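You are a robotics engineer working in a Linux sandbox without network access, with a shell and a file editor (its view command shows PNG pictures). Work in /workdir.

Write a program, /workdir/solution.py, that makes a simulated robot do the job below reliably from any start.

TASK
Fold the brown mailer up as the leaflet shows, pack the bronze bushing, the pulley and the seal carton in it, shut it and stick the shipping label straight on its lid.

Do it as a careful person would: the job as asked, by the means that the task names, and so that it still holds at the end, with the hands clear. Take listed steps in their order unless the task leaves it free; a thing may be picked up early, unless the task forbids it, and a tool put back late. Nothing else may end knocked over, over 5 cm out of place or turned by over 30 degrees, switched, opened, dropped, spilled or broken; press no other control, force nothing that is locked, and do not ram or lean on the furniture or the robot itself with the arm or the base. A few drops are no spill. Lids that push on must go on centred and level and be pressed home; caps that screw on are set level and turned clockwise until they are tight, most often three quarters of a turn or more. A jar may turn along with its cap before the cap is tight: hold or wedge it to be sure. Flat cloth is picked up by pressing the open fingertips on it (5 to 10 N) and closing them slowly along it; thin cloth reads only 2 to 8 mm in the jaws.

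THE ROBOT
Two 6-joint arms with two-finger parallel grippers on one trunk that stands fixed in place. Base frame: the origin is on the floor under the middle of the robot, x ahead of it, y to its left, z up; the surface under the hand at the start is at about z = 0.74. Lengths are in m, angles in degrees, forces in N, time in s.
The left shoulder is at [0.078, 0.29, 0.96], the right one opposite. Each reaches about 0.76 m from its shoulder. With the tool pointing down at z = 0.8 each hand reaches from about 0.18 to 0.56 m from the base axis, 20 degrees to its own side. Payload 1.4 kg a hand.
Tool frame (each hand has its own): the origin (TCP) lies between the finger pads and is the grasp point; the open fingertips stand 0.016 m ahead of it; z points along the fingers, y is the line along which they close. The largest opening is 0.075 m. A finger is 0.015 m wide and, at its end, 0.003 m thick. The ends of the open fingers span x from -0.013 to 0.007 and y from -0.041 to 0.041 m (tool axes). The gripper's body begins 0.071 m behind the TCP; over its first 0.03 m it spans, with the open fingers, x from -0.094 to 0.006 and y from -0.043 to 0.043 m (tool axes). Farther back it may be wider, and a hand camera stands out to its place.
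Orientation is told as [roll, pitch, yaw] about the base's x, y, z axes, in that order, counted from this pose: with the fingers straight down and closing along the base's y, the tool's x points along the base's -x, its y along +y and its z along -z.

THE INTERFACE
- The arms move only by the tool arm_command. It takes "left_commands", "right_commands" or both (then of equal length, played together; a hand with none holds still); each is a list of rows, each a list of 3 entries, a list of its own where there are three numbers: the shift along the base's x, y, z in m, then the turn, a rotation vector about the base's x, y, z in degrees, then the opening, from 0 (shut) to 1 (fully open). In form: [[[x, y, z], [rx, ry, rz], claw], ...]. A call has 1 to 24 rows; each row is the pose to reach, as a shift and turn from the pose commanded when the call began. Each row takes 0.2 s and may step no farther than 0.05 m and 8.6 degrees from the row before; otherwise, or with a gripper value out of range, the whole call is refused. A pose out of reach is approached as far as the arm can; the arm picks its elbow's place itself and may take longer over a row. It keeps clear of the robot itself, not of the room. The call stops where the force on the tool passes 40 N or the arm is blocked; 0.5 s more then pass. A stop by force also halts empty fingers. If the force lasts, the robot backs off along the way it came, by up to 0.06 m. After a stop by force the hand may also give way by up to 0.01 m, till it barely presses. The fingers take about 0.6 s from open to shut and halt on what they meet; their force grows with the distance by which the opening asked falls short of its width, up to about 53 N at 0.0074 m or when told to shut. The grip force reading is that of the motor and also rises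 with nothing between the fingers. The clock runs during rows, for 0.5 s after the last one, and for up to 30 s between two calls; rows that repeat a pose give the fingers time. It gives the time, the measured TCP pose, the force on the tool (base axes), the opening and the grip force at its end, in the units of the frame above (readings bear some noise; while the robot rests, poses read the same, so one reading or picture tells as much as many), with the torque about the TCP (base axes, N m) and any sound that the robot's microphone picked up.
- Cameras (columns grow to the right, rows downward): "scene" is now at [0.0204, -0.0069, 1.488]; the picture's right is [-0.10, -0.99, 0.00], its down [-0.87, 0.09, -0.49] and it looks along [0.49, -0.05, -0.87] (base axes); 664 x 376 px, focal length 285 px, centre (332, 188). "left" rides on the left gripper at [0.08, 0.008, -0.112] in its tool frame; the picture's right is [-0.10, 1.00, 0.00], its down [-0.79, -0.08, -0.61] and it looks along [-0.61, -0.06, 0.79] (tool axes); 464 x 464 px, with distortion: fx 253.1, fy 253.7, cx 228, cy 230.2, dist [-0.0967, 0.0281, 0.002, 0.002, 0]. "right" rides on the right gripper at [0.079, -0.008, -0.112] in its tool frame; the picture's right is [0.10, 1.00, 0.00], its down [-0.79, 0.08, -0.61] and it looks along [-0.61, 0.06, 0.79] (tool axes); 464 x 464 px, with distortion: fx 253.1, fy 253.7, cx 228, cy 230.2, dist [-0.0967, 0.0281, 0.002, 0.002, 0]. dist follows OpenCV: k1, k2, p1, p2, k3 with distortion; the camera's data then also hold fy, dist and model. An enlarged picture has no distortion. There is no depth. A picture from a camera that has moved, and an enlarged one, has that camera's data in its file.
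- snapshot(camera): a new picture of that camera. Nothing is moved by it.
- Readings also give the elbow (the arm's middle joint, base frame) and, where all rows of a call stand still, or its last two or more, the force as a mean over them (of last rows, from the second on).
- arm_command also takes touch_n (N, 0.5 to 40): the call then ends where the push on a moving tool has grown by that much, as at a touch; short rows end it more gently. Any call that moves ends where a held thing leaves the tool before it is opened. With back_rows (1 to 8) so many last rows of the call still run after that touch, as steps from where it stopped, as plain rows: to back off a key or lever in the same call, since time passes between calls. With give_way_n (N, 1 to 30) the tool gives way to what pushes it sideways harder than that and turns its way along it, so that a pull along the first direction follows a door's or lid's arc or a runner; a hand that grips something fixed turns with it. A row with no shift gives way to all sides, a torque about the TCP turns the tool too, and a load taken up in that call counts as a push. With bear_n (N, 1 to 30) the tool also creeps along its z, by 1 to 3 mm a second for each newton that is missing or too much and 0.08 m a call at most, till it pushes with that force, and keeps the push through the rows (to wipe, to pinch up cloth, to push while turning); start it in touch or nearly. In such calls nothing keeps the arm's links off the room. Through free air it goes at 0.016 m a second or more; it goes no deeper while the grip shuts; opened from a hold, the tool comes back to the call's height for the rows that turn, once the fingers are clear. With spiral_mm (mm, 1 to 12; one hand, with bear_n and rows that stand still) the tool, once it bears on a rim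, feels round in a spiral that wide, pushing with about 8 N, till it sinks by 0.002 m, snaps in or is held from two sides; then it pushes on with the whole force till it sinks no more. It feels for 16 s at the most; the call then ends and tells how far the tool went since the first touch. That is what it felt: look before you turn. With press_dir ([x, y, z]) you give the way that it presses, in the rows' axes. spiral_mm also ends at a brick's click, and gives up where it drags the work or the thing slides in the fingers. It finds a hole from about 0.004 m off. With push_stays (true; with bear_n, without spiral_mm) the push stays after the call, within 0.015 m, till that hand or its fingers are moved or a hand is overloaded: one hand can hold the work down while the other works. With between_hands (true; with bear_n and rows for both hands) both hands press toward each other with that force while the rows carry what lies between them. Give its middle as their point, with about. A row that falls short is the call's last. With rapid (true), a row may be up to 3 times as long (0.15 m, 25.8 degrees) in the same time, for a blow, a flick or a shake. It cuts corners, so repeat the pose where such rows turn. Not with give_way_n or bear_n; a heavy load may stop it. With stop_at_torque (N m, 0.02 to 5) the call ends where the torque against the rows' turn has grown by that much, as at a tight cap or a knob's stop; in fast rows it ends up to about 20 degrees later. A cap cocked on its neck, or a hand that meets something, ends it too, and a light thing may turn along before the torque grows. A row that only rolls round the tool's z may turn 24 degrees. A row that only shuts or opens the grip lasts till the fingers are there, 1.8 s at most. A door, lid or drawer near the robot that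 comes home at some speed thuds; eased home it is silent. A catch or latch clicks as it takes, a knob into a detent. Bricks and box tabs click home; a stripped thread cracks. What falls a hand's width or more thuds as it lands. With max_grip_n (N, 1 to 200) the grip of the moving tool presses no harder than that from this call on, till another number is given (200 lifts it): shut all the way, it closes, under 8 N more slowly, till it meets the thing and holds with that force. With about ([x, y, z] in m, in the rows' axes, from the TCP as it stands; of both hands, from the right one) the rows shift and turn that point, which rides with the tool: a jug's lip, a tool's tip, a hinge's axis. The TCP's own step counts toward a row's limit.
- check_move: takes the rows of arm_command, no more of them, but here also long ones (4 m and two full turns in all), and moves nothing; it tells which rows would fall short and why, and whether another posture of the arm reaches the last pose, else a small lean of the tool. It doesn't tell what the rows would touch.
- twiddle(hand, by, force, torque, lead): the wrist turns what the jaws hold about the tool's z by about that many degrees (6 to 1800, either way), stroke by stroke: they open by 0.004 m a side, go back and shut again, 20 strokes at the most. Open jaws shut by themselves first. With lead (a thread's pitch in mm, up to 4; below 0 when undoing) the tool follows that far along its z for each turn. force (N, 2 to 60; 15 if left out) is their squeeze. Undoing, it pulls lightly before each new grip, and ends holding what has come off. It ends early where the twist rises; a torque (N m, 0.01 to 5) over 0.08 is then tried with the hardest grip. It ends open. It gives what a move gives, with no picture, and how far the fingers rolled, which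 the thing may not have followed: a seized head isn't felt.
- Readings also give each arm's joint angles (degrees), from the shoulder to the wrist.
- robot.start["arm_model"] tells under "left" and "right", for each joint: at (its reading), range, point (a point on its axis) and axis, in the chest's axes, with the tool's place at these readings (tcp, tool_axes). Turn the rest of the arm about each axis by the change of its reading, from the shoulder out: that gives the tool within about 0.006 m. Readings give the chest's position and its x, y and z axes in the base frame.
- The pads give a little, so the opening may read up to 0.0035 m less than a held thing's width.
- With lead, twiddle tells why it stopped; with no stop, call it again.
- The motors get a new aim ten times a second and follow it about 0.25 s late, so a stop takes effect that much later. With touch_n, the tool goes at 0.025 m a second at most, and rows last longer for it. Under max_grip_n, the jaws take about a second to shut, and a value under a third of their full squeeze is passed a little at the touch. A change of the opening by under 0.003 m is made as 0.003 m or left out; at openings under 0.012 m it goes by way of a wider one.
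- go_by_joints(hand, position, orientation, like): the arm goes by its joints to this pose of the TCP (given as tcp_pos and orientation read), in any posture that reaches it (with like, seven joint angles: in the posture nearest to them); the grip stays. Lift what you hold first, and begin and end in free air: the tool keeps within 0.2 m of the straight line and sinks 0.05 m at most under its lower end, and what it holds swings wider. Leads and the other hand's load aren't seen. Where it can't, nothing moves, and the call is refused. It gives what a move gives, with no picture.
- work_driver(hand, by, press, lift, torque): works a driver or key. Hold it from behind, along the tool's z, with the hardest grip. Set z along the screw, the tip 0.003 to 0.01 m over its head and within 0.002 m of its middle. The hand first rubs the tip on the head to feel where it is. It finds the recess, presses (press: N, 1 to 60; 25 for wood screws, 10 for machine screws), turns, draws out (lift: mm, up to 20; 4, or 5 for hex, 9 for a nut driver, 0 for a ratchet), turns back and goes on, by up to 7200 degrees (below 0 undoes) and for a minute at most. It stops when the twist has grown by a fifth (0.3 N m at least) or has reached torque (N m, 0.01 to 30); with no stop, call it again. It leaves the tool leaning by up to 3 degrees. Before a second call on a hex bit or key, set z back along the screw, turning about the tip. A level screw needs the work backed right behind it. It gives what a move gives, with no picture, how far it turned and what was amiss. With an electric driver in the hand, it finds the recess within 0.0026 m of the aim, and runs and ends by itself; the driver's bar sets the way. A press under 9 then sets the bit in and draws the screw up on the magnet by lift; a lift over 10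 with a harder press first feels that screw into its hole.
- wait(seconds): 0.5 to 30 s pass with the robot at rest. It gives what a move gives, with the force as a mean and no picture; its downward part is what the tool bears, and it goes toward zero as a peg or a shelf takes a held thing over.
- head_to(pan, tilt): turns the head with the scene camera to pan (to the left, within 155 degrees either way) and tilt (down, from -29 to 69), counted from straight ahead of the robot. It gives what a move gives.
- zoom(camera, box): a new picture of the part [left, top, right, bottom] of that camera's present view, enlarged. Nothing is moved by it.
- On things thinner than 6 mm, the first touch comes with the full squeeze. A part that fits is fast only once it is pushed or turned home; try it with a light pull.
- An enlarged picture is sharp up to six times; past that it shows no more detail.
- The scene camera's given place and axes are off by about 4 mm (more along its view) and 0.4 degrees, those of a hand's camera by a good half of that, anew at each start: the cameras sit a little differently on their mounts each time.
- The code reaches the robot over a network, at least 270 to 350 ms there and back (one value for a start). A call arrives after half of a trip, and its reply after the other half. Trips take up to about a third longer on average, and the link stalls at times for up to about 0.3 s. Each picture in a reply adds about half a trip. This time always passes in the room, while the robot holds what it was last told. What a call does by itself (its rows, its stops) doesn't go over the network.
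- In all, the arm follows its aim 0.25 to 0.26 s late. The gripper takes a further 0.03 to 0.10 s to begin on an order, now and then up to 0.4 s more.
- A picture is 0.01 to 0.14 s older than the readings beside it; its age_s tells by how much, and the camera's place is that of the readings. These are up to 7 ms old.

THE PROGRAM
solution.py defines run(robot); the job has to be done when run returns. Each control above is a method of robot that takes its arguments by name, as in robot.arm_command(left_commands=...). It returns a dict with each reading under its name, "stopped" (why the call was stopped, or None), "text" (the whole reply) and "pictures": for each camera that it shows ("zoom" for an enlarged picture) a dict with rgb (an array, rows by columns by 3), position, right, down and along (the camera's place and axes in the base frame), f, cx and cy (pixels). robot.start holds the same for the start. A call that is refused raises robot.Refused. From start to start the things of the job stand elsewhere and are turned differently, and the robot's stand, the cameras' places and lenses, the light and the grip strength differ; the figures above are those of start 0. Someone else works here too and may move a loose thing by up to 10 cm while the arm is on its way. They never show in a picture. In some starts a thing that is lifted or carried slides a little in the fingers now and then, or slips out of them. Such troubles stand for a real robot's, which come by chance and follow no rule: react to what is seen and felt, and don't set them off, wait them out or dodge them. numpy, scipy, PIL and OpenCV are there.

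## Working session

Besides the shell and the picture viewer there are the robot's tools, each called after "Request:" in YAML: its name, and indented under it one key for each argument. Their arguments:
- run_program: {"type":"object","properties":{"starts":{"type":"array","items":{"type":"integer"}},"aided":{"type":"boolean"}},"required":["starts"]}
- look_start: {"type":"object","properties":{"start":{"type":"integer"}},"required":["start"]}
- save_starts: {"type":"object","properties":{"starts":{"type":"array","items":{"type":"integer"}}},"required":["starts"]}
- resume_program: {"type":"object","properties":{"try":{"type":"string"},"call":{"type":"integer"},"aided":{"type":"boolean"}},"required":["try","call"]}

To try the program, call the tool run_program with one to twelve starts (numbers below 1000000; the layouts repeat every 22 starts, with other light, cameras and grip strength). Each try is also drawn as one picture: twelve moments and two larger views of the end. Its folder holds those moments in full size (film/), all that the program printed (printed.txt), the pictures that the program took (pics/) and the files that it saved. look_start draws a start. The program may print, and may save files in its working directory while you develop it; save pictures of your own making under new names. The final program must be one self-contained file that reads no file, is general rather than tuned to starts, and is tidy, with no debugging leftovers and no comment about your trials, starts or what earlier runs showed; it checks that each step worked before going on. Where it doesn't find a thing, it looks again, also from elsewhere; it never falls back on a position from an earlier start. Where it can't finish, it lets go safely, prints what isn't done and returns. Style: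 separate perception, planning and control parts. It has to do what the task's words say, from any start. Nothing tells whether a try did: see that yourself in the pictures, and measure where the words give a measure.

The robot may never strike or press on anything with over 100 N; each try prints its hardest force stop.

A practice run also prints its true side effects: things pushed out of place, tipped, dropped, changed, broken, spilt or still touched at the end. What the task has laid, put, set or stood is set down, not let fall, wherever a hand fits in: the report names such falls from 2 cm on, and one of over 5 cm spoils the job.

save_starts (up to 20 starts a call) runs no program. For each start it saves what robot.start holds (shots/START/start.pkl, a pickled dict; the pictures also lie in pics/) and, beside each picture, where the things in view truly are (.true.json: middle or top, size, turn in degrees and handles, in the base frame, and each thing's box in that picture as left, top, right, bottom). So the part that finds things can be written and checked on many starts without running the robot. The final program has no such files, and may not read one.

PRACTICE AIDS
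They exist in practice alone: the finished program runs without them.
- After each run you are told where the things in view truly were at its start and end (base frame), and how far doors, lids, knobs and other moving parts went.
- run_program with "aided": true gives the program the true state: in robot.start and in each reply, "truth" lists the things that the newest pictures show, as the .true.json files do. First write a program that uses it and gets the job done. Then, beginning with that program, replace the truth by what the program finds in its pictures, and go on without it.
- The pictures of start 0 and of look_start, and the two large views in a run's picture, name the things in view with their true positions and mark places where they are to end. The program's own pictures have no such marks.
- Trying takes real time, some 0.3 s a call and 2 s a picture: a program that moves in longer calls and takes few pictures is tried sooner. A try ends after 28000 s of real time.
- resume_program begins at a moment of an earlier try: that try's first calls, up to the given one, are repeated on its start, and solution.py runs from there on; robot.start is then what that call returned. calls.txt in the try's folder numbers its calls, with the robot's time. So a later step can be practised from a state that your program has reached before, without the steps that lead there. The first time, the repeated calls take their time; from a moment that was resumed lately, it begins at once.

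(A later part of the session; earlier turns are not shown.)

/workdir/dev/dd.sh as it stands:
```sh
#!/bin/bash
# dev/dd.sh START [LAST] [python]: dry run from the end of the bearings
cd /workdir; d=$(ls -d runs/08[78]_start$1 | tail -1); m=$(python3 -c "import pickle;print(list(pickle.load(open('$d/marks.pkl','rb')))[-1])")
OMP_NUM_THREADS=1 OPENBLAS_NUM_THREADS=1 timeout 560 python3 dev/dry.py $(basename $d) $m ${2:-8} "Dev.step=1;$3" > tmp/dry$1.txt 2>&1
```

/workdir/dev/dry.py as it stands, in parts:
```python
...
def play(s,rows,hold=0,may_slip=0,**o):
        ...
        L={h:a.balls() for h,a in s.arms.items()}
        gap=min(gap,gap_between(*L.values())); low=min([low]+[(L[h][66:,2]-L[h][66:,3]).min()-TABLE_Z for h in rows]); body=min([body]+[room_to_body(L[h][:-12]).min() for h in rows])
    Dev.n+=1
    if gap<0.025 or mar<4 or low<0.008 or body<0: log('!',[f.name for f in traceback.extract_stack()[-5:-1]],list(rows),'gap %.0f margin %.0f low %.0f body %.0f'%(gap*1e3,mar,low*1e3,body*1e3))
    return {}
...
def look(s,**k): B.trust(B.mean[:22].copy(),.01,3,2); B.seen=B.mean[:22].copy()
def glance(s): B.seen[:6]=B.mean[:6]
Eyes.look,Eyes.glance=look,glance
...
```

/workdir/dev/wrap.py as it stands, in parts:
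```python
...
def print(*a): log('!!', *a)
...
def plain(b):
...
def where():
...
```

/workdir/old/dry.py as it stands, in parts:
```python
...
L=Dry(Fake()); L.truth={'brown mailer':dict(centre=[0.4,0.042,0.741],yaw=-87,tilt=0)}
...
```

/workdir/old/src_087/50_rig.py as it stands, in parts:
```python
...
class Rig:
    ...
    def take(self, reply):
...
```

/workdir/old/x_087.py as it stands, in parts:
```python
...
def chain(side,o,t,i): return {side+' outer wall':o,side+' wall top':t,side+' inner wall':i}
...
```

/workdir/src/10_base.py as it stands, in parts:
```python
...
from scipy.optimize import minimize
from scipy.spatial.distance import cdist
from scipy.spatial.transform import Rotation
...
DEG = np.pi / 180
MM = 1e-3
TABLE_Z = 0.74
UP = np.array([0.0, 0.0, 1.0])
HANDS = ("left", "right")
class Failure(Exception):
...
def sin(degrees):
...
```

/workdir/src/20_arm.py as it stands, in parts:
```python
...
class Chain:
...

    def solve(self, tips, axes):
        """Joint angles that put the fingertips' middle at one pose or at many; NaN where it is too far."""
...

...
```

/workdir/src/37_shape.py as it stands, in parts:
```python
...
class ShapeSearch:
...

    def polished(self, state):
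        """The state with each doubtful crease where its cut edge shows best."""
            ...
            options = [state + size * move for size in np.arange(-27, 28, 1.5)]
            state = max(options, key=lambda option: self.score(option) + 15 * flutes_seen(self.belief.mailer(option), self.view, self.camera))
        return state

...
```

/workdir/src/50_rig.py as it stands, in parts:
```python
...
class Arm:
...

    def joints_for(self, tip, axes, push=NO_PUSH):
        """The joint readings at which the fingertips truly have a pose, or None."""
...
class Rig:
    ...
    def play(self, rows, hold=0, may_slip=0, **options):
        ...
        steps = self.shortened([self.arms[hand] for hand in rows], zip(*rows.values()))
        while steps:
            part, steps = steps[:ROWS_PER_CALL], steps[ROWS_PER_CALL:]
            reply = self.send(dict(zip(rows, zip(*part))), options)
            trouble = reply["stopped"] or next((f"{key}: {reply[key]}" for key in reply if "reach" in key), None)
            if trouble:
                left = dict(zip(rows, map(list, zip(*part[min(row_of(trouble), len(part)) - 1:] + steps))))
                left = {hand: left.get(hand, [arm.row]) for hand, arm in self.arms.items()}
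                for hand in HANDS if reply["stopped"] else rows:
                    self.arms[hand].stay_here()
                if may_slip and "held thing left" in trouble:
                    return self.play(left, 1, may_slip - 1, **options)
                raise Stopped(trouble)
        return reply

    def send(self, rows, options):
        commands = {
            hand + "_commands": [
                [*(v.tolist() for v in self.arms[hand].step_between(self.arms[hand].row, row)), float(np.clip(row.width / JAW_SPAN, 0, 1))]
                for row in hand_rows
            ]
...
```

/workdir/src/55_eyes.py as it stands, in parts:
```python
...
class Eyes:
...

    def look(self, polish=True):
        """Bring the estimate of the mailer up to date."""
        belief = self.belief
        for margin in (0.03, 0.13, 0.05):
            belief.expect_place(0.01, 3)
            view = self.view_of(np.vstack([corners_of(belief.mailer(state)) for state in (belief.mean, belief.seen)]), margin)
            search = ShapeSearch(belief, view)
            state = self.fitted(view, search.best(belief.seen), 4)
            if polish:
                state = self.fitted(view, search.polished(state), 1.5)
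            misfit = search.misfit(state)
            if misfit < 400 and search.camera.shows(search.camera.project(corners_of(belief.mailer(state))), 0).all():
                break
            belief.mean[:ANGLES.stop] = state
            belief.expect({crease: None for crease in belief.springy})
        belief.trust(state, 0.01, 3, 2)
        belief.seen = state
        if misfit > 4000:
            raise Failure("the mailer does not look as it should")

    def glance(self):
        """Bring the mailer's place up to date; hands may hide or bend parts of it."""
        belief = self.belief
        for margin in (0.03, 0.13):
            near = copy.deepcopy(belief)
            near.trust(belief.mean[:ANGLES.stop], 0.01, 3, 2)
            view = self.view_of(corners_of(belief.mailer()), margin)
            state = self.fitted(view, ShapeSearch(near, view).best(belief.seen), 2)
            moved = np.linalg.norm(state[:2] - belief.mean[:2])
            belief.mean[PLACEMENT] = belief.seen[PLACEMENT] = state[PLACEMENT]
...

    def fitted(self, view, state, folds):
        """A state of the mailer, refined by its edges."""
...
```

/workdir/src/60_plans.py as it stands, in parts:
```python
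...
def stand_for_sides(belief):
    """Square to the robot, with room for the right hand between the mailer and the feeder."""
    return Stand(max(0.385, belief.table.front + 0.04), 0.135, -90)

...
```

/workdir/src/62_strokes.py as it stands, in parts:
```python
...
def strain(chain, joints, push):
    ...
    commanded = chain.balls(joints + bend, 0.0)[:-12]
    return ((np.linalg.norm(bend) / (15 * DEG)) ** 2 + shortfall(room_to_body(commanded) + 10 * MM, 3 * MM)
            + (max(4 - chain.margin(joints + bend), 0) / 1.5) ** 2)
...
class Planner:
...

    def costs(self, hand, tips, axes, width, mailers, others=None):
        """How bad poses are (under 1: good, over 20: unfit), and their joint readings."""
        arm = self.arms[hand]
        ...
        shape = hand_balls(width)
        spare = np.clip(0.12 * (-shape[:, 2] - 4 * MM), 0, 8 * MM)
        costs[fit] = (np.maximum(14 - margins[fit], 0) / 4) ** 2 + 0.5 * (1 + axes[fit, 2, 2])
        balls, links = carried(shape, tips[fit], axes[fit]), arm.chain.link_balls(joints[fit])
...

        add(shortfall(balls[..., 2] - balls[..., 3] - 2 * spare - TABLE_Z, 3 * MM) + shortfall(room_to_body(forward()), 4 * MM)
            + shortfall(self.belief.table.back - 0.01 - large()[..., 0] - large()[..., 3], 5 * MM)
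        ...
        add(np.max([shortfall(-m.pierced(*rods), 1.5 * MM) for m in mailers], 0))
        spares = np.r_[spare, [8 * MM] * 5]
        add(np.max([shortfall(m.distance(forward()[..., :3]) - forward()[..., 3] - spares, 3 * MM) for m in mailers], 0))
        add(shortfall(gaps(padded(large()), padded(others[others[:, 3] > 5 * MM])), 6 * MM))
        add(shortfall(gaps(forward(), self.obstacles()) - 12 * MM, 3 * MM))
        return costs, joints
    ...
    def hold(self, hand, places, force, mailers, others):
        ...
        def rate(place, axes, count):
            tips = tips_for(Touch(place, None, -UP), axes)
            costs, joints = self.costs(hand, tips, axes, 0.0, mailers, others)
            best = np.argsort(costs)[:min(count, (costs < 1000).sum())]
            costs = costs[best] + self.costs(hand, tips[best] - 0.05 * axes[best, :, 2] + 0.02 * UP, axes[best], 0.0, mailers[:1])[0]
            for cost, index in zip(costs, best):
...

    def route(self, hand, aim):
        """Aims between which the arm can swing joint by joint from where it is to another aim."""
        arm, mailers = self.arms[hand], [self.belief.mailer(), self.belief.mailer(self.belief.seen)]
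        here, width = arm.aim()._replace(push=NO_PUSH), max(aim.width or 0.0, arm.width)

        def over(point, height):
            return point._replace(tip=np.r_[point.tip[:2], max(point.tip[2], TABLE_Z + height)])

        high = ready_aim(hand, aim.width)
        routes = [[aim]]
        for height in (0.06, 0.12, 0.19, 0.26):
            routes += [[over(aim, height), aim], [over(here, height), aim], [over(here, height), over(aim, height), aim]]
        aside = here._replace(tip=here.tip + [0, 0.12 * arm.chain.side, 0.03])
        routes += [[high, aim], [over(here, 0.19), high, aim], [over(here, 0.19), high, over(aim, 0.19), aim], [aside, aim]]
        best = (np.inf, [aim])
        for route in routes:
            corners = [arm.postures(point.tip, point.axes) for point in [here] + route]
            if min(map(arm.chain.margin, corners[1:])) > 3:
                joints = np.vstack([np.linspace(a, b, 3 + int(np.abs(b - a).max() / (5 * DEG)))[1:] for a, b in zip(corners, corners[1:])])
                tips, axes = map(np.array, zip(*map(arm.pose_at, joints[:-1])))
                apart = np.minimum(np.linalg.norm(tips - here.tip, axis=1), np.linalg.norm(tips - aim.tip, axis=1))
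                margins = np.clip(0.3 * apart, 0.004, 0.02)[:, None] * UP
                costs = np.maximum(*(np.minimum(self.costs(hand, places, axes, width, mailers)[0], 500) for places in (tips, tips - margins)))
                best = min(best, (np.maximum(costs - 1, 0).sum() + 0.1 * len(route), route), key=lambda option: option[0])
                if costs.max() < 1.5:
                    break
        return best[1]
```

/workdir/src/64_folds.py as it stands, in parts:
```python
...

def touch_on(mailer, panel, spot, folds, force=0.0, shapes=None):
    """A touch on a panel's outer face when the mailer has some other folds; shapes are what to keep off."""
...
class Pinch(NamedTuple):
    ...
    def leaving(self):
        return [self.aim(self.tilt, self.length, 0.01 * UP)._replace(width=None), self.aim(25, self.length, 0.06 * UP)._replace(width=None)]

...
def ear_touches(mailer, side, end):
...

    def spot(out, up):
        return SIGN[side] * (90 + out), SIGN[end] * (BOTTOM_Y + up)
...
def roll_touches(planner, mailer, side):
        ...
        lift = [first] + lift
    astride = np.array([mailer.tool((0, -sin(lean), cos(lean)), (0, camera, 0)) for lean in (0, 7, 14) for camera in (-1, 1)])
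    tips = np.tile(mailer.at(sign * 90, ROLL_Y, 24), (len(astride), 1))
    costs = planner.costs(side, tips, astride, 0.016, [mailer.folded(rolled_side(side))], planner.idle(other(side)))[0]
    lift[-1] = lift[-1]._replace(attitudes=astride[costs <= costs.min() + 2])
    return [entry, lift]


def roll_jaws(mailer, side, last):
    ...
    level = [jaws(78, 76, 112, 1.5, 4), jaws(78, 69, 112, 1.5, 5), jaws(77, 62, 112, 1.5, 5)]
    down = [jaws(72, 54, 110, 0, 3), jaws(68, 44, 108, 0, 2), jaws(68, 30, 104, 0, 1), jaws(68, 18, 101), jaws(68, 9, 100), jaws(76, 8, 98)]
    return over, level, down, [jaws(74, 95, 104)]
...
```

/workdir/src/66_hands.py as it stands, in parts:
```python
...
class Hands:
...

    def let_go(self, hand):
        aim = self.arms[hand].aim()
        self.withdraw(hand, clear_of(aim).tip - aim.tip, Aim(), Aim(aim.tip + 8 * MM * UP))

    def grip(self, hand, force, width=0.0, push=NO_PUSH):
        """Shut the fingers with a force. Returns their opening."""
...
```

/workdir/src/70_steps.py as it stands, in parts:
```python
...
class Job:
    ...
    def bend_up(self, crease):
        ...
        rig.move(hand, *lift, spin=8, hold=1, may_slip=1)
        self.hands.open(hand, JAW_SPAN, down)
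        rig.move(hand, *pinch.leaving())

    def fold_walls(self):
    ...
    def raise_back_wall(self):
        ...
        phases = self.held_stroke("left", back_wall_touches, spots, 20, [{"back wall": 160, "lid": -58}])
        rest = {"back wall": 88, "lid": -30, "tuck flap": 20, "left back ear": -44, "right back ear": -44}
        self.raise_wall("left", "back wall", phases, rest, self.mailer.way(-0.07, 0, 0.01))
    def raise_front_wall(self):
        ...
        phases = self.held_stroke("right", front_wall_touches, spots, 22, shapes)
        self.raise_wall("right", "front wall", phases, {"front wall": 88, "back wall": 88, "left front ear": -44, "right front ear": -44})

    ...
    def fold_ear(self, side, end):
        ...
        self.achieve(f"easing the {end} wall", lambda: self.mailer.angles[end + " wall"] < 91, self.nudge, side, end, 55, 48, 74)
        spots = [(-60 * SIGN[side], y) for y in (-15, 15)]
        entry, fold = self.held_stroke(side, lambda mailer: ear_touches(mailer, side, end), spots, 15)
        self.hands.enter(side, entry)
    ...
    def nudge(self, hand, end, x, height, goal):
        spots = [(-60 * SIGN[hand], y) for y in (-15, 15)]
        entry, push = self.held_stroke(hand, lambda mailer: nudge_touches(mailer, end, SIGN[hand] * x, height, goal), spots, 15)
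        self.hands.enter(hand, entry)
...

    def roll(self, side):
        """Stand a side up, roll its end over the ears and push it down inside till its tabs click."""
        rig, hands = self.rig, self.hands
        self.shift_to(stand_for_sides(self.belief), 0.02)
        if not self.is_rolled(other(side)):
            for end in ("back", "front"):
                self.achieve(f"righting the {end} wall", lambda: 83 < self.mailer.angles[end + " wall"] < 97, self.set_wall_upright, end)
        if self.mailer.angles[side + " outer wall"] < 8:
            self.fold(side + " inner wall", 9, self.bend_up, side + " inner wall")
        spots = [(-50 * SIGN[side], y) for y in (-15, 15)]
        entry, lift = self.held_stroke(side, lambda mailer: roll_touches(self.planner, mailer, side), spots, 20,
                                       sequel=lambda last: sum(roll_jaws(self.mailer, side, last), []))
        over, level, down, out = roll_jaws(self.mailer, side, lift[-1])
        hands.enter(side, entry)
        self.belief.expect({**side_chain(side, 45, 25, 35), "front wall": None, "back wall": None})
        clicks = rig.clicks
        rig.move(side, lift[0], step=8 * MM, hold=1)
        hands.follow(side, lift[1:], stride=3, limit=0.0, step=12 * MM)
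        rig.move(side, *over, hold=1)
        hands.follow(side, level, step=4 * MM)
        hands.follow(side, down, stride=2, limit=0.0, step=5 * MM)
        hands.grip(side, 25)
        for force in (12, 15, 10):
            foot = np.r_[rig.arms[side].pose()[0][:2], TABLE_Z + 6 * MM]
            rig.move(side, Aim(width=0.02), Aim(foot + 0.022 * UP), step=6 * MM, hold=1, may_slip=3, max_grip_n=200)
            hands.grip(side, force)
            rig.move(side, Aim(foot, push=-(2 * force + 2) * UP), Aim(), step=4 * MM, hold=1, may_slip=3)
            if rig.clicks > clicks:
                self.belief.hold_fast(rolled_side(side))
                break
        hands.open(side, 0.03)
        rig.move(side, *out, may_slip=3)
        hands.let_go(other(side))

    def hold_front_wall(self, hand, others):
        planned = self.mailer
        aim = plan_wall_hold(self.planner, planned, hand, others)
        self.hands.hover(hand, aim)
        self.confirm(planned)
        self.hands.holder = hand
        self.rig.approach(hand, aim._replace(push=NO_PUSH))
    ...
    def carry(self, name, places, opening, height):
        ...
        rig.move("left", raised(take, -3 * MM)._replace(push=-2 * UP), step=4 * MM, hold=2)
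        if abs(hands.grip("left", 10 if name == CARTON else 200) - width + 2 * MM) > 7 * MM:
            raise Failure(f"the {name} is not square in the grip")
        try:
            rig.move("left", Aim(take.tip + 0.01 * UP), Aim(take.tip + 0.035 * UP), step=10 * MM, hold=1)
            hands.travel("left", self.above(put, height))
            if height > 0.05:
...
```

```bash
cd /workdir && grep -n "^import\|^from" src/10_base.py && python3 - <<'E'
def sub(p,*pairs):
    s=open(p).read()
    for a,b in zip(pairs[::2],pairs[1::2]):
        assert s.count(a)==1,(p,s.count(a),a[:60]); s=s.replace(a,b)
    open(p,'w').write(s)
open('/workdir/dev/ed.py','w').write('''def sub(p,*pairs):
    p='/workdir/'+p; s=open(p).read()
    for a,b in zip(pairs[::2],pairs[1::2]):
        assert s.count(a)==1,(p,s.count(a),a[:70]); s=s.replace(a,b)
    open(p,'w').write(s)
def between(p,a,b,new):
    p='/workdir/'+p; s=open(p).read(); assert s.count(a)==1,(p,s.count(a),a); i=s.index(a); j=s.index(b,i+1) if b else len(s)
    open(p,'w').write(s[:i]+new+s[j:])
''')
import sys; sys.path.insert(0,'dev'); from ed import *
sub('src/10_base.py','from scipy.spatial.distance','from scipy.sparse.csgraph import dijkstra\nfrom scipy.spatial.distance')
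sub('src/20_arm.py','''    def solve(self, tips, axes):''','''    def tips(self, joints):
        """The fingertips' poses for many postures at once."""
        angles = (joints - self.zero) * [-self.side, 1, 1, 1, self.side, self.side]
        wrist = Rotation.from_euler("ZYX", np.c_[angles[:, 0], angles[:, 1:4].sum(1), angles[:, 4]])
        axes = (wrist * Rotation.from_rotvec(angles[:, 5:] * UP)).as_matrix() @ DOWN
        return self.link_balls(joints)[:, 1, :3] - axes @ WRIST_CENTRE, axes

    def solve(self, tips, axes):''')
sub('src/50_rig.py','''    def joints_for(self, tip, axes, push=NO_PUSH):''','''    def poses(self, joints):
        """About the fingertips' poses for many joint readings at once."""
        tips, axes = self.chain.tips(joints + self.belief.mean[OFFSETS[self.hand]])
        return tips + self.belief.mean[BASE_SHIFT[self.hand]], axes

    def joints_for(self, tip, axes, push=NO_PUSH):''')
between('src/50_rig.py','        while steps:\n','    def send(self','''        while steps:
            part, steps = steps[:ROWS_PER_CALL], steps[ROWS_PER_CALL:]
            done = [[self.arms[hand].row for hand in rows]] + part
            reply = self.send(dict(zip(rows, zip(*part))), options)
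            trouble = reply["stopped"] or next((f"{key}: {reply[key]}" for key in reply if "reach" in key), None)
            if trouble:
                number = min(row_of(trouble), len(part))
                left = dict(zip(rows, map(list, zip(*done[number:] + steps))))
                left = {hand: left.get(hand, [arm.row]) for hand, arm in self.arms.items()}
                for hand, row in zip(rows, done[number - 1]):
                    self.arms[hand].row = row
                for arm in self.arms.values() if reply["stopped"] else ():
                    arm.stay_here()
                if may_slip and "held thing left" in trouble:
                    return self.play(left, 1, may_slip - 1, **options)
                raise Stopped(trouble)
        return reply

''')
p='src/62_strokes.py'
sub(p,"shortfall(room_to_body(commanded) + 10 * MM, 3 * MM)","shortfall(room_to_body(commanded), 2.5 * MM)",
'''    def costs(self, hand, tips, axes, width, mailers, others=None):
        """How bad poses are (under 1: good, over 20: unfit), and their joint readings."""''','''    def costs(self, hand, tips, axes, width, mailers, others=None, caution=1.0, leeway=0.0):
        """How bad poses are (under 1: good, over 20: unfit), and their joint readings.

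        Caution multiplies the room that the hand keeps behind its fingertips; leeway is more room all round, for each pose.
        """''',
'''        spare = np.clip(0.12 * (-shape[:, 2] - 4 * MM), 0, 8 * MM)
''','''        spare, leeway = caution * np.clip(0.12 * (-shape[:, 2] - 4 * MM), 0, 8 * MM), np.broadcast_to(leeway, len(tips))[:, None]
''',
"- 2 * spare - TABLE_Z, 3 * MM)","- 2 * spare / caution - leeway[numbers] - TABLE_Z, 3 * MM)",
'''        spares = np.r_[spare, [8 * MM] * 5]
''','''        spares = np.r_[spare, [caution * 8 * MM] * 5] + leeway[numbers]
''',
"self.obstacles()) - 12 * MM, 3 * MM))","self.obstacles()) - np.maximum(leeway[numbers], 12 * MM), 3 * MM))",
"costs, joints = self.costs(hand, tips, axes, 0.0, mailers, others)\n            best = np.argsort(costs)[:min(count","costs, joints = self.costs(hand, tips, axes, 0.0, mailers, others, 1.8)\n            best = np.argsort(costs)[:min(count",
"axes[best], 0.0, mailers[:1])[0]","axes[best], 0.0, mailers[:1], None, 1.8)[0]")
between(p,'    def route(self, hand, aim):',None,'''    def route(self, hand, aim):
        """Aims between which the arm can swing joint by joint from where it is to another aim."""
        arm, mailers = self.arms[hand], [self.belief.mailer(), self.belief.mailer(self.belief.seen)]
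        here, width = arm.aim(), max(aim.width or 0.0, arm.width)
        start, goal = arm.row.wanted, arm.joints_for(aim.tip, aim.axes)
        if goal is None:
            raise Failure(f"the {hand} hand cannot reach {np.round(aim.tip, 3)}")

        def rate(joints):
            tips, axes = arm.poses(joints)
            apart = np.minimum(np.linalg.norm(tips - here.tip, axis=1), np.linalg.norm(tips - aim.tip, axis=1))
            costs = self.costs(hand, tips, axes, width, mailers, leeway=np.clip(0.25 * apart, 0.002, 0.03))[0]
            return np.clip(costs - 1.5, 0, 500)

        def edge_cost(first, second):
            return rate(np.linspace(first, second, 3 + int(np.abs(second - first).max() / (4 * DEG)))[1:-1]).sum()

        if edge_cost(start, goal) < 0.3:
            return [aim]
        handy = [ready_aim(hand)] + [shifted(end, far) for end in (here, aim) for shifted in (raised, drawn_back) for far in (0.04, 0.08, 0.14)]
        handy = np.array([arm.postures(point.tip, point.axes) for point in handy])
        random = np.random.default_rng(0)
        scattered = start + random.uniform(size=(200, 1)) * (goal - start) + random.normal(size=(200, 6)) * [18, 20, 22, 22, 22, 12] * DEG
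        handy, scattered = (joints[arm.chain.margin(joints) > 6] for joints in (handy, scattered))
        postures = np.vstack([start, goal, handy, scattered[rate(scattered) == 0][:40]])
        tips, axes = arm.poses(postures)
        return [Aim(tips[number], axes[number], aim.width) for number in cheapest_path(postures, edge_cost)[1:-1]] + [aim]


def cheapest_path(postures, edge_cost, patience=150):
    """The numbers of the postures on the best way from the first to the second; edges are rated as they come up."""
    weights = 0.3 + cdist(postures, postures, "chebyshev") / (40 * DEG)
    rated = np.zeros(weights.shape, bool)
    while True:
        before = dijkstra(np.where(rated | (rated.sum() < 2 * patience), weights, np.inf), indices=0, return_predecessors=True)[1]
        path = [1]
        while path[0] != 0:
            path.insert(0, before[path[0]])
        unrated = [(a, b) for a, b in zip(path, path[1:]) if not rated[a, b]]
        if not unrated:
            return path
        for a, b in unrated:
            weights[a, b] = weights[b, a] = weights[a, b] + edge_cost(postures[a], postures[b])
            rated[a, b] = rated[b, a] = True
''')
# eyes
between('src/55_eyes.py','    def look(self, polish=True):','    def glance','''    def look(self, polish=True):
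        """Bring the estimate of the mailer up to date."""
        belief = self.belief
        for crease, spread in zip(CREASES, belief.spread()[ANGLES] / DEG):
            if crease in belief.springy:
                belief.expect_fold(crease, max(spread, 5))
        for margin in (0.03, 0.13, 0.05):
            belief.expect_place(0.01, 3)
            view = self.view_of(np.vstack([corners_of(belief.mailer(state)) for state in (belief.mean, belief.seen)]), margin)
            search = ShapeSearch(belief, view)
            best = search.best(belief.seen)
            fits = [self.fitted(view, best, 4), self.fitted(view, np.r_[best[PLACEMENT], belief.mean[ANGLES]], 6, (10, 7, 5, 3, 2))]
            fits += [self.fitted(view, search.polished(state), 1.5) for state, _ in fits if polish]
            state = max(fits, key=lambda fit: search.fine_score(fit[0]) + 10 * fit[1])[0]
            misfit = search.misfit(state)
            if misfit < 400 and search.camera.shows(search.camera.project(corners_of(belief.mailer(state))), 0).all():
                break
            belief.mean[:ANGLES.stop] = state
            belief.expect({crease: None for crease in belief.springy})
        belief.trust(state, 0.01, 3, 2)
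        belief.seen = state
        if misfit > 4000:
            raise Failure("the mailer does not look as it should")

''')
sub('src/55_eyes.py',"ShapeSearch(near, view).best(belief.seen), 2)\n","ShapeSearch(near, view).best(belief.seen), 2)[0]\n")
between('src/55_eyes.py','    def fitted(self','    def spot','''    def fitted(self, view, state, folds, reaches=(5, 3, 2)):
        """A state of the mailer, refined by its edges, and how many more samples of them fit than do not."""
        near = copy.deepcopy(self.belief)
        near.trust(state, 0.003, 1, folds)
        mean, _, matches = fit_edges(near, [view], None, reaches)
        return mean[:ANGLES.stop], sum(2 * matched - seen for matched, seen in matches.values())

''')
sub('src/37_shape.py','''    def polished(self, state):''','''    def fine_score(self, state):
        return self.score(state) + 15 * flutes_seen(self.belief.mailer(state), self.view, self.camera)

    def polished(self, state):''',"key=lambda option: self.score(option) + 15 * flutes_seen(self.belief.mailer(option), self.view, self.camera))","key=self.fine_score)")
# hands
sub('src/66_hands.py','''    def let_go(self, hand):
        aim = self.arms[hand].aim()
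''','''    def ease(self, hand):
        """Take the sideways strain out of a hand that presses on something, so that it drags nothing as it leaves."""
        arm = self.arms[hand]
        aim = arm.aim()
        tip, axes = arm.pose()
        return [Aim(tip, axes, None, aim.push), Aim(tip, axes, None, aim.push), Aim(), Aim(tip + 8 * MM * UP)]

    def let_go(self, hand):
        aim = self.arms[hand].aim()
''',"Aim(), Aim(aim.tip + 8 * MM * UP))\n\n    def grip","*self.ease(hand))\n\n    def grip")
p='src/70_steps.py'
sub(p,'''        self.hands.open(hand, JAW_SPAN, down)
        rig.move(hand, *pinch.leaving())
''','''        tip, axes = rig.arms[hand].pose()
        parting = pinch.aim(pinch.tilt, wide).tip - pinch.aim(pinch.tilt, rig.arms[hand].width).tip
        rig.move(hand, Aim(tip + parting, axes, wide, down), step=3 * MM, hold=1, max_grip_n=200)
        self.hands.gripping.discard(hand)
        rig.move(hand, *self.hands.ease(hand), pinch.leaving())
''',
'''"back wall": 88, "lid": -30, "tuck flap": 20, "left back ear": -44, "right back ear": -44}''','''"back wall": 92, "lid": -23, "tuck flap": 20, "left back ear": -38, "right back ear": -40}''',
'''{"front wall": 88, "back wall": 88, "left front ear": -44, "right front ear": -44})''','''{"front wall": 96, "left front ear": -42, "right front ear": -42})''',
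'''        spots = [(-60 * SIGN[side], y) for y in (-15, 15)]
        entry, fold = self.held_stroke(side, lambda mailer: ear_touches(mailer, side, end), spots, 15)''','''        entry, fold = self.held_stroke(side, lambda mailer: ear_touches(mailer, side, end), far_spots(side), 15)''',
'''        spots = [(-60 * SIGN[hand], y) for y in (-15, 15)]
        entry, push = self.held_stroke(hand, lambda mailer: nudge_touches(mailer, end, SIGN[hand] * x, height, goal), spots, 15)''','''        entry, push = self.held_stroke(hand, lambda mailer: nudge_touches(mailer, end, SIGN[hand] * x, height, goal), far_spots(hand), 12)''',
'''        if abs(hands.grip("left", 10 if name == CARTON else 200) - width + 2 * MM) > 7 * MM:
            raise Failure(f"the {name} is not square in the grip")
        try:
            rig.move("left", Aim(take.tip + 0.01 * UP), Aim(take.tip + 0.035 * UP), step=10 * MM, hold=1)
''','''        rig.move("left", Aim(arm.pose()[0] + MM * UP))
        if abs(hands.grip("left", 10 if name == CARTON else 200) - width) > 9 * MM:
            raise Failure(f"the {name} is not square in the grip")
        try:
            rig.move("left", Aim(take.tip + 0.01 * UP), Aim(take.tip + 0.035 * UP), step=10 * MM, hold=1)
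            if abs(arm.width - width) > 5 * MM:
                raise Failure(f"the {name} is not square in the grip")
''')
between(p,'    def roll(self, side):','    def hold_front_wall','''    def roll(self, side):
        """Stand a side up, roll its end over the ears and push it down inside till its tabs click."""
        rig, hands, angles = self.rig, self.hands, self.mailer.angles
        inside = angles[side + " outer wall"] > 80 and angles[side + " wall top"] + angles[side + " inner wall"] > 140
        self.shift_to(stand_for_sides(self.belief), 0.02)
        if not inside and not self.is_rolled(other(side)):
            for end in ("back", "front"):
                self.achieve(f"righting the {end} wall", lambda: 83 < self.mailer.angles[end + " wall"] < 97, self.set_wall_upright, end)
        if angles[side + " outer wall"] < 8:
            self.shift_to(stand_for_sides(self.belief), 0.02)
            self.fold(side + " inner wall", 9, self.bend_up, side + " inner wall")
        touches = (lambda mailer: astride_touches(self.planner, mailer, side)) if inside else (lambda mailer: roll_touches(self.planner, mailer, side))
        entry, lift = self.held_stroke(side, touches, far_spots(side), 20, sequel=lambda last: sum(roll_jaws(self.mailer, side, last), []))
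        over, level, down, out = roll_jaws(self.mailer, side, lift[-1])
        clicks = rig.clicks
        try:
            if inside:
                hands.enter(side, [out[0]._replace(width=0.045), level[0]._replace(push=NO_PUSH, width=0.045)])
            else:
                hands.enter(side, entry)
                self.belief.expect(side_chain(side, 45, 25, 35))
                rig.move(side, lift[0], step=8 * MM, hold=1)
                hands.follow(side, lift[1:], stride=3, limit=0.0, step=12 * MM)
                rig.move(side, *over, hold=1)
                hands.follow(side, level, step=4 * MM)
            self.belief.expect({**rolled_side(side), **side_chain(side, 90, 75, 103)})
            hands.follow(side, down, stride=2, limit=0.0, step=5 * MM)
            self.latch(side, lambda: rig.clicks > clicks)
        finally:
            if rig.clicks > clicks:
                self.belief.hold_fast(rolled_side(side))
        hands.open(side, 0.03)
        rig.move(side, *out, may_slip=3)
        hands.let_go(other(side))

    def latch(self, hand, clicked):
        """Squeeze the foot of a doubled side wall, then stroke down along it with a light grip, till it clicks."""
        rig, arm = self.rig, self.rig.arms[hand]

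        def sink(forces):
            for force in forces:
                if not clicked() and arm.pose()[0][2] > TABLE_Z + 0.011:
                    rig.move(hand, Aim(np.r_[arm.aim().tip[:2], TABLE_Z + 7 * MM], push=-force * UP), step=4 * MM, hold=1, may_slip=3)

        sink((4, 8))
        self.hands.grip(hand, 25)
        for force in (11, 15, 18):
            if not clicked():
                rig.move(hand, Aim(width=0.02), Aim(np.r_[arm.pose()[0][:2], TABLE_Z + 0.026]), step=6 * MM, hold=1, may_slip=3, max_grip_n=200)
                self.hands.grip(hand, force)
                sink((force - 3, force + 3, force + 8))

''')
p='src/64_folds.py'
sub(p,'''        return [self.aim(self.tilt, self.length, 0.01 * UP)._replace(width=None), self.aim(25, self.length, 0.06 * UP)._replace(width=None)]''','''        return self.aim(25, self.length, 0.06 * UP)._replace(width=None)''',
'''def touch_on(''','''def far_spots(side):
    """Where the bottom may be held down while the other hand works at one side."""
    return [(-SIGN[side] * x, y) for x in (60, 40, 20) for y in (-15, 15)]


def touch_on(''',
'''    astride = np.array([mailer.tool((0, -sin(lean), cos(lean)), (0, camera, 0)) for lean in (0, 7, 14) for camera in (-1, 1)])
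    tips = np.tile(mailer.at(sign * 90, ROLL_Y, 24), (len(astride), 1))
    costs = planner.costs(side, tips, astride, 0.016, [mailer.folded(rolled_side(side))], planner.idle(other(side)))[0]
    lift[-1] = lift[-1]._replace(attitudes=astride[costs <= costs.min() + 2])
    return [entry, lift]
''','''    lift[-1] = lift[-1]._replace(attitudes=astride_attitudes(planner, mailer, side))
    return [entry, lift]


def astride_attitudes(planner, mailer, side):
    """The attitudes in which the jaws fit over a rolled side wall."""
    astride = np.array([mailer.tool((0, -sin(lean), cos(lean)), (0, camera, 0)) for lean in (0, 7, 14) for camera in (-1, 1)])
    tips = np.tile(mailer.at(SIGN[side] * 90, ROLL_Y, 24), (len(astride), 1))
    costs = planner.costs(side, tips, astride, 0.016, [mailer.folded(rolled_side(side))], planner.idle(other(side)))[0]
    return astride[costs <= costs.min() + 2]


def astride_touches(planner, mailer, side):
    """No entry and no lift, but a place over a side wall that is rolled already."""
    return [[], [Touch(mailer.at(SIGN[side] * 90, ROLL_Y, 90), [mailer], attitudes=astride_attitudes(planner, mailer, side))]]
''',
"jaws(68, 30, 104, 0, 1), jaws(68, 18, 101), jaws(68, 9, 100), jaws(76, 8, 98)]","jaws(68, 30, 104, 0, 2), jaws(68, 18, 101, 0, 2), jaws(68, 9, 100, 0, 3), jaws(72, 8, 100, 0, 2)]")
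sub('src/60_plans.py',"return Stand(max(0.385, belief.table.front + 0.04), 0.135, -90)","return Stand(max(SX, belief.table.front + 0.045), 0.135, -90)\n\n\nSX = 0.40")
sub('dev/dry.py',"body=min([body]+[room_to_body(L[h][:-12]).min() for h in rows])","body=min([body]+[room_to_body(s.arms[h].chain.balls(s.arms[h].row.command,s.arms[h].width)[:-12]).min() for h in rows])","or body<0:","or body<-0.006:","if gap<0.025","if gap<0.022")
E
cat > tmp/t.py <<'E'
import sys; sys.path.insert(0,'/workdir/dev'); import mk; exec(mk.plain())
for h in HANDS:
    c=CHAINS[h]; q=np.random.uniform(c.limits[:,0],c.limits[:,1],(5,6)); t,R=c.tips(q); print(max(np.abs(c.tip(x)[0]-a).max()+np.abs(c.tip(x)[1]-b).max() for x,a,b in zip(q,t,R)))
E
python3 tmp/t.py; export TELL=4; dev/dd.sh 5 4 "SX=.39" & dev/dd.sh 8 4 "SX=.41"; wait; for s in 5 8; do echo "=== $s"; cut -c1-130 tmp/dry$s.txt | sed -n '/folding the ears/,$p' | grep -v 'carry lean\|plan left z .0.0, 0.0' | uniq | tail -42; done
```

```text
2:import contextlib
3:import copy
4:import itertools
5:import re
6:from typing import NamedTuple
8:import cv2
9:import numpy as np
10:from scipy.ndimage import map_coordinates
11:from scipy.optimize import minimize
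12:from scipy.spatial.distance import cdist
13:from scipy.spatial.transform import Rotation
7.216449660063518e-16
9.992007221626409e-16
=== 5
#508 == folding the ears (2 s)
#508 == rolling the side walls (2 s)
#508 > the right side wall
  #508 > shifting the mailer
    plan left z [0.34, -0.0, -0.94] x [-0.9, 0.0, -0.3] cost 0.0
#538 > the left side wall
  #538 > the left inner wall
    cost left 7 best_option<best_option
    pinch left [-163.  -28.] z [0.0, 0.34, -0.94] tilt 36 cost 6.7
  ! ['roll', 'follow', 'move', 'move_together'] ['left'] gap 19 margin 51 low 122 body 49
  ! ['roll', 'follow', 'move', 'move_together'] ['left'] gap 16 margin 50 low 96 body 50
  ! ['roll', 'follow', 'move', 'move_together'] ['left'] gap 16 margin 50 low 86 body 49
ok 569 9 s
=== 8
#542 == folding the ears (3 s)
#542 == rolling the side walls (3 s)
#542 > the right side wall
  #542 > shifting the mailer
    plan left z [0.34, -0.0, -0.94] x [-0.9, 0.0, -0.3] cost 0.0
#572 > the left side wall
  #572 > the left inner wall
    cost left 6 best_option<best_option
    pinch left [-163.  -28.] z [0.0, 0.34, -0.94] tilt 36 cost 6.3
  ! ['roll', 'follow', 'move', 'move_together'] ['left'] gap 21 margin 57 low 123 body 75
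  ! ['roll', 'follow', 'move', 'move_together'] ['left'] gap 16 margin 56 low 97 body 76
  ! ['roll', 'follow', 'move', 'move_together'] ['left'] gap 16 margin 55 low 87 body 74
ok 603 9 s
```

```bash
cd /workdir && cat dev/dd.sh && wc -l src/* && ls runs | tail -20
```

```text
#!/bin/bash
# dev/dd.sh START [LAST] [python]: dry run from the end of the bearings
cd /workdir; d=$(ls -d runs/08[78]_start$1 | tail -1); m=$(python3 -c "import pickle;print(list(pickle.load(open('$d/marks.pkl','rb')))[-1])")
OMP_NUM_THREADS=1 OPENBLAS_NUM_THREADS=1 timeout 560 python3 dev/dry.py $(basename $d) $m ${2:-8} "Dev.step=1;$3" > tmp/dry$1.txt 2>&1
   251 src/10_base.py
   171 src/20_arm.py
   180 src/30_belief.py
   199 src/35_edges.py
   129 src/37_shape.py
   114 src/40_things.py
   286 src/50_rig.py
   130 src/55_eyes.py
   193 src/60_plans.py
   233 src/62_strokes.py
   421 src/64_folds.py
   112 src/66_hands.py
   540 src/70_steps.py
  2959 total
086_start12
086_start15
086_start19
086_start4
087_start0
087_start1
087_start10
087_start2
087_start3
087_start4
087_start5
087_start6
087_start7
087_start8
087_start9
088_start10
088_start5
088_start6
088_start8
089_start5
```

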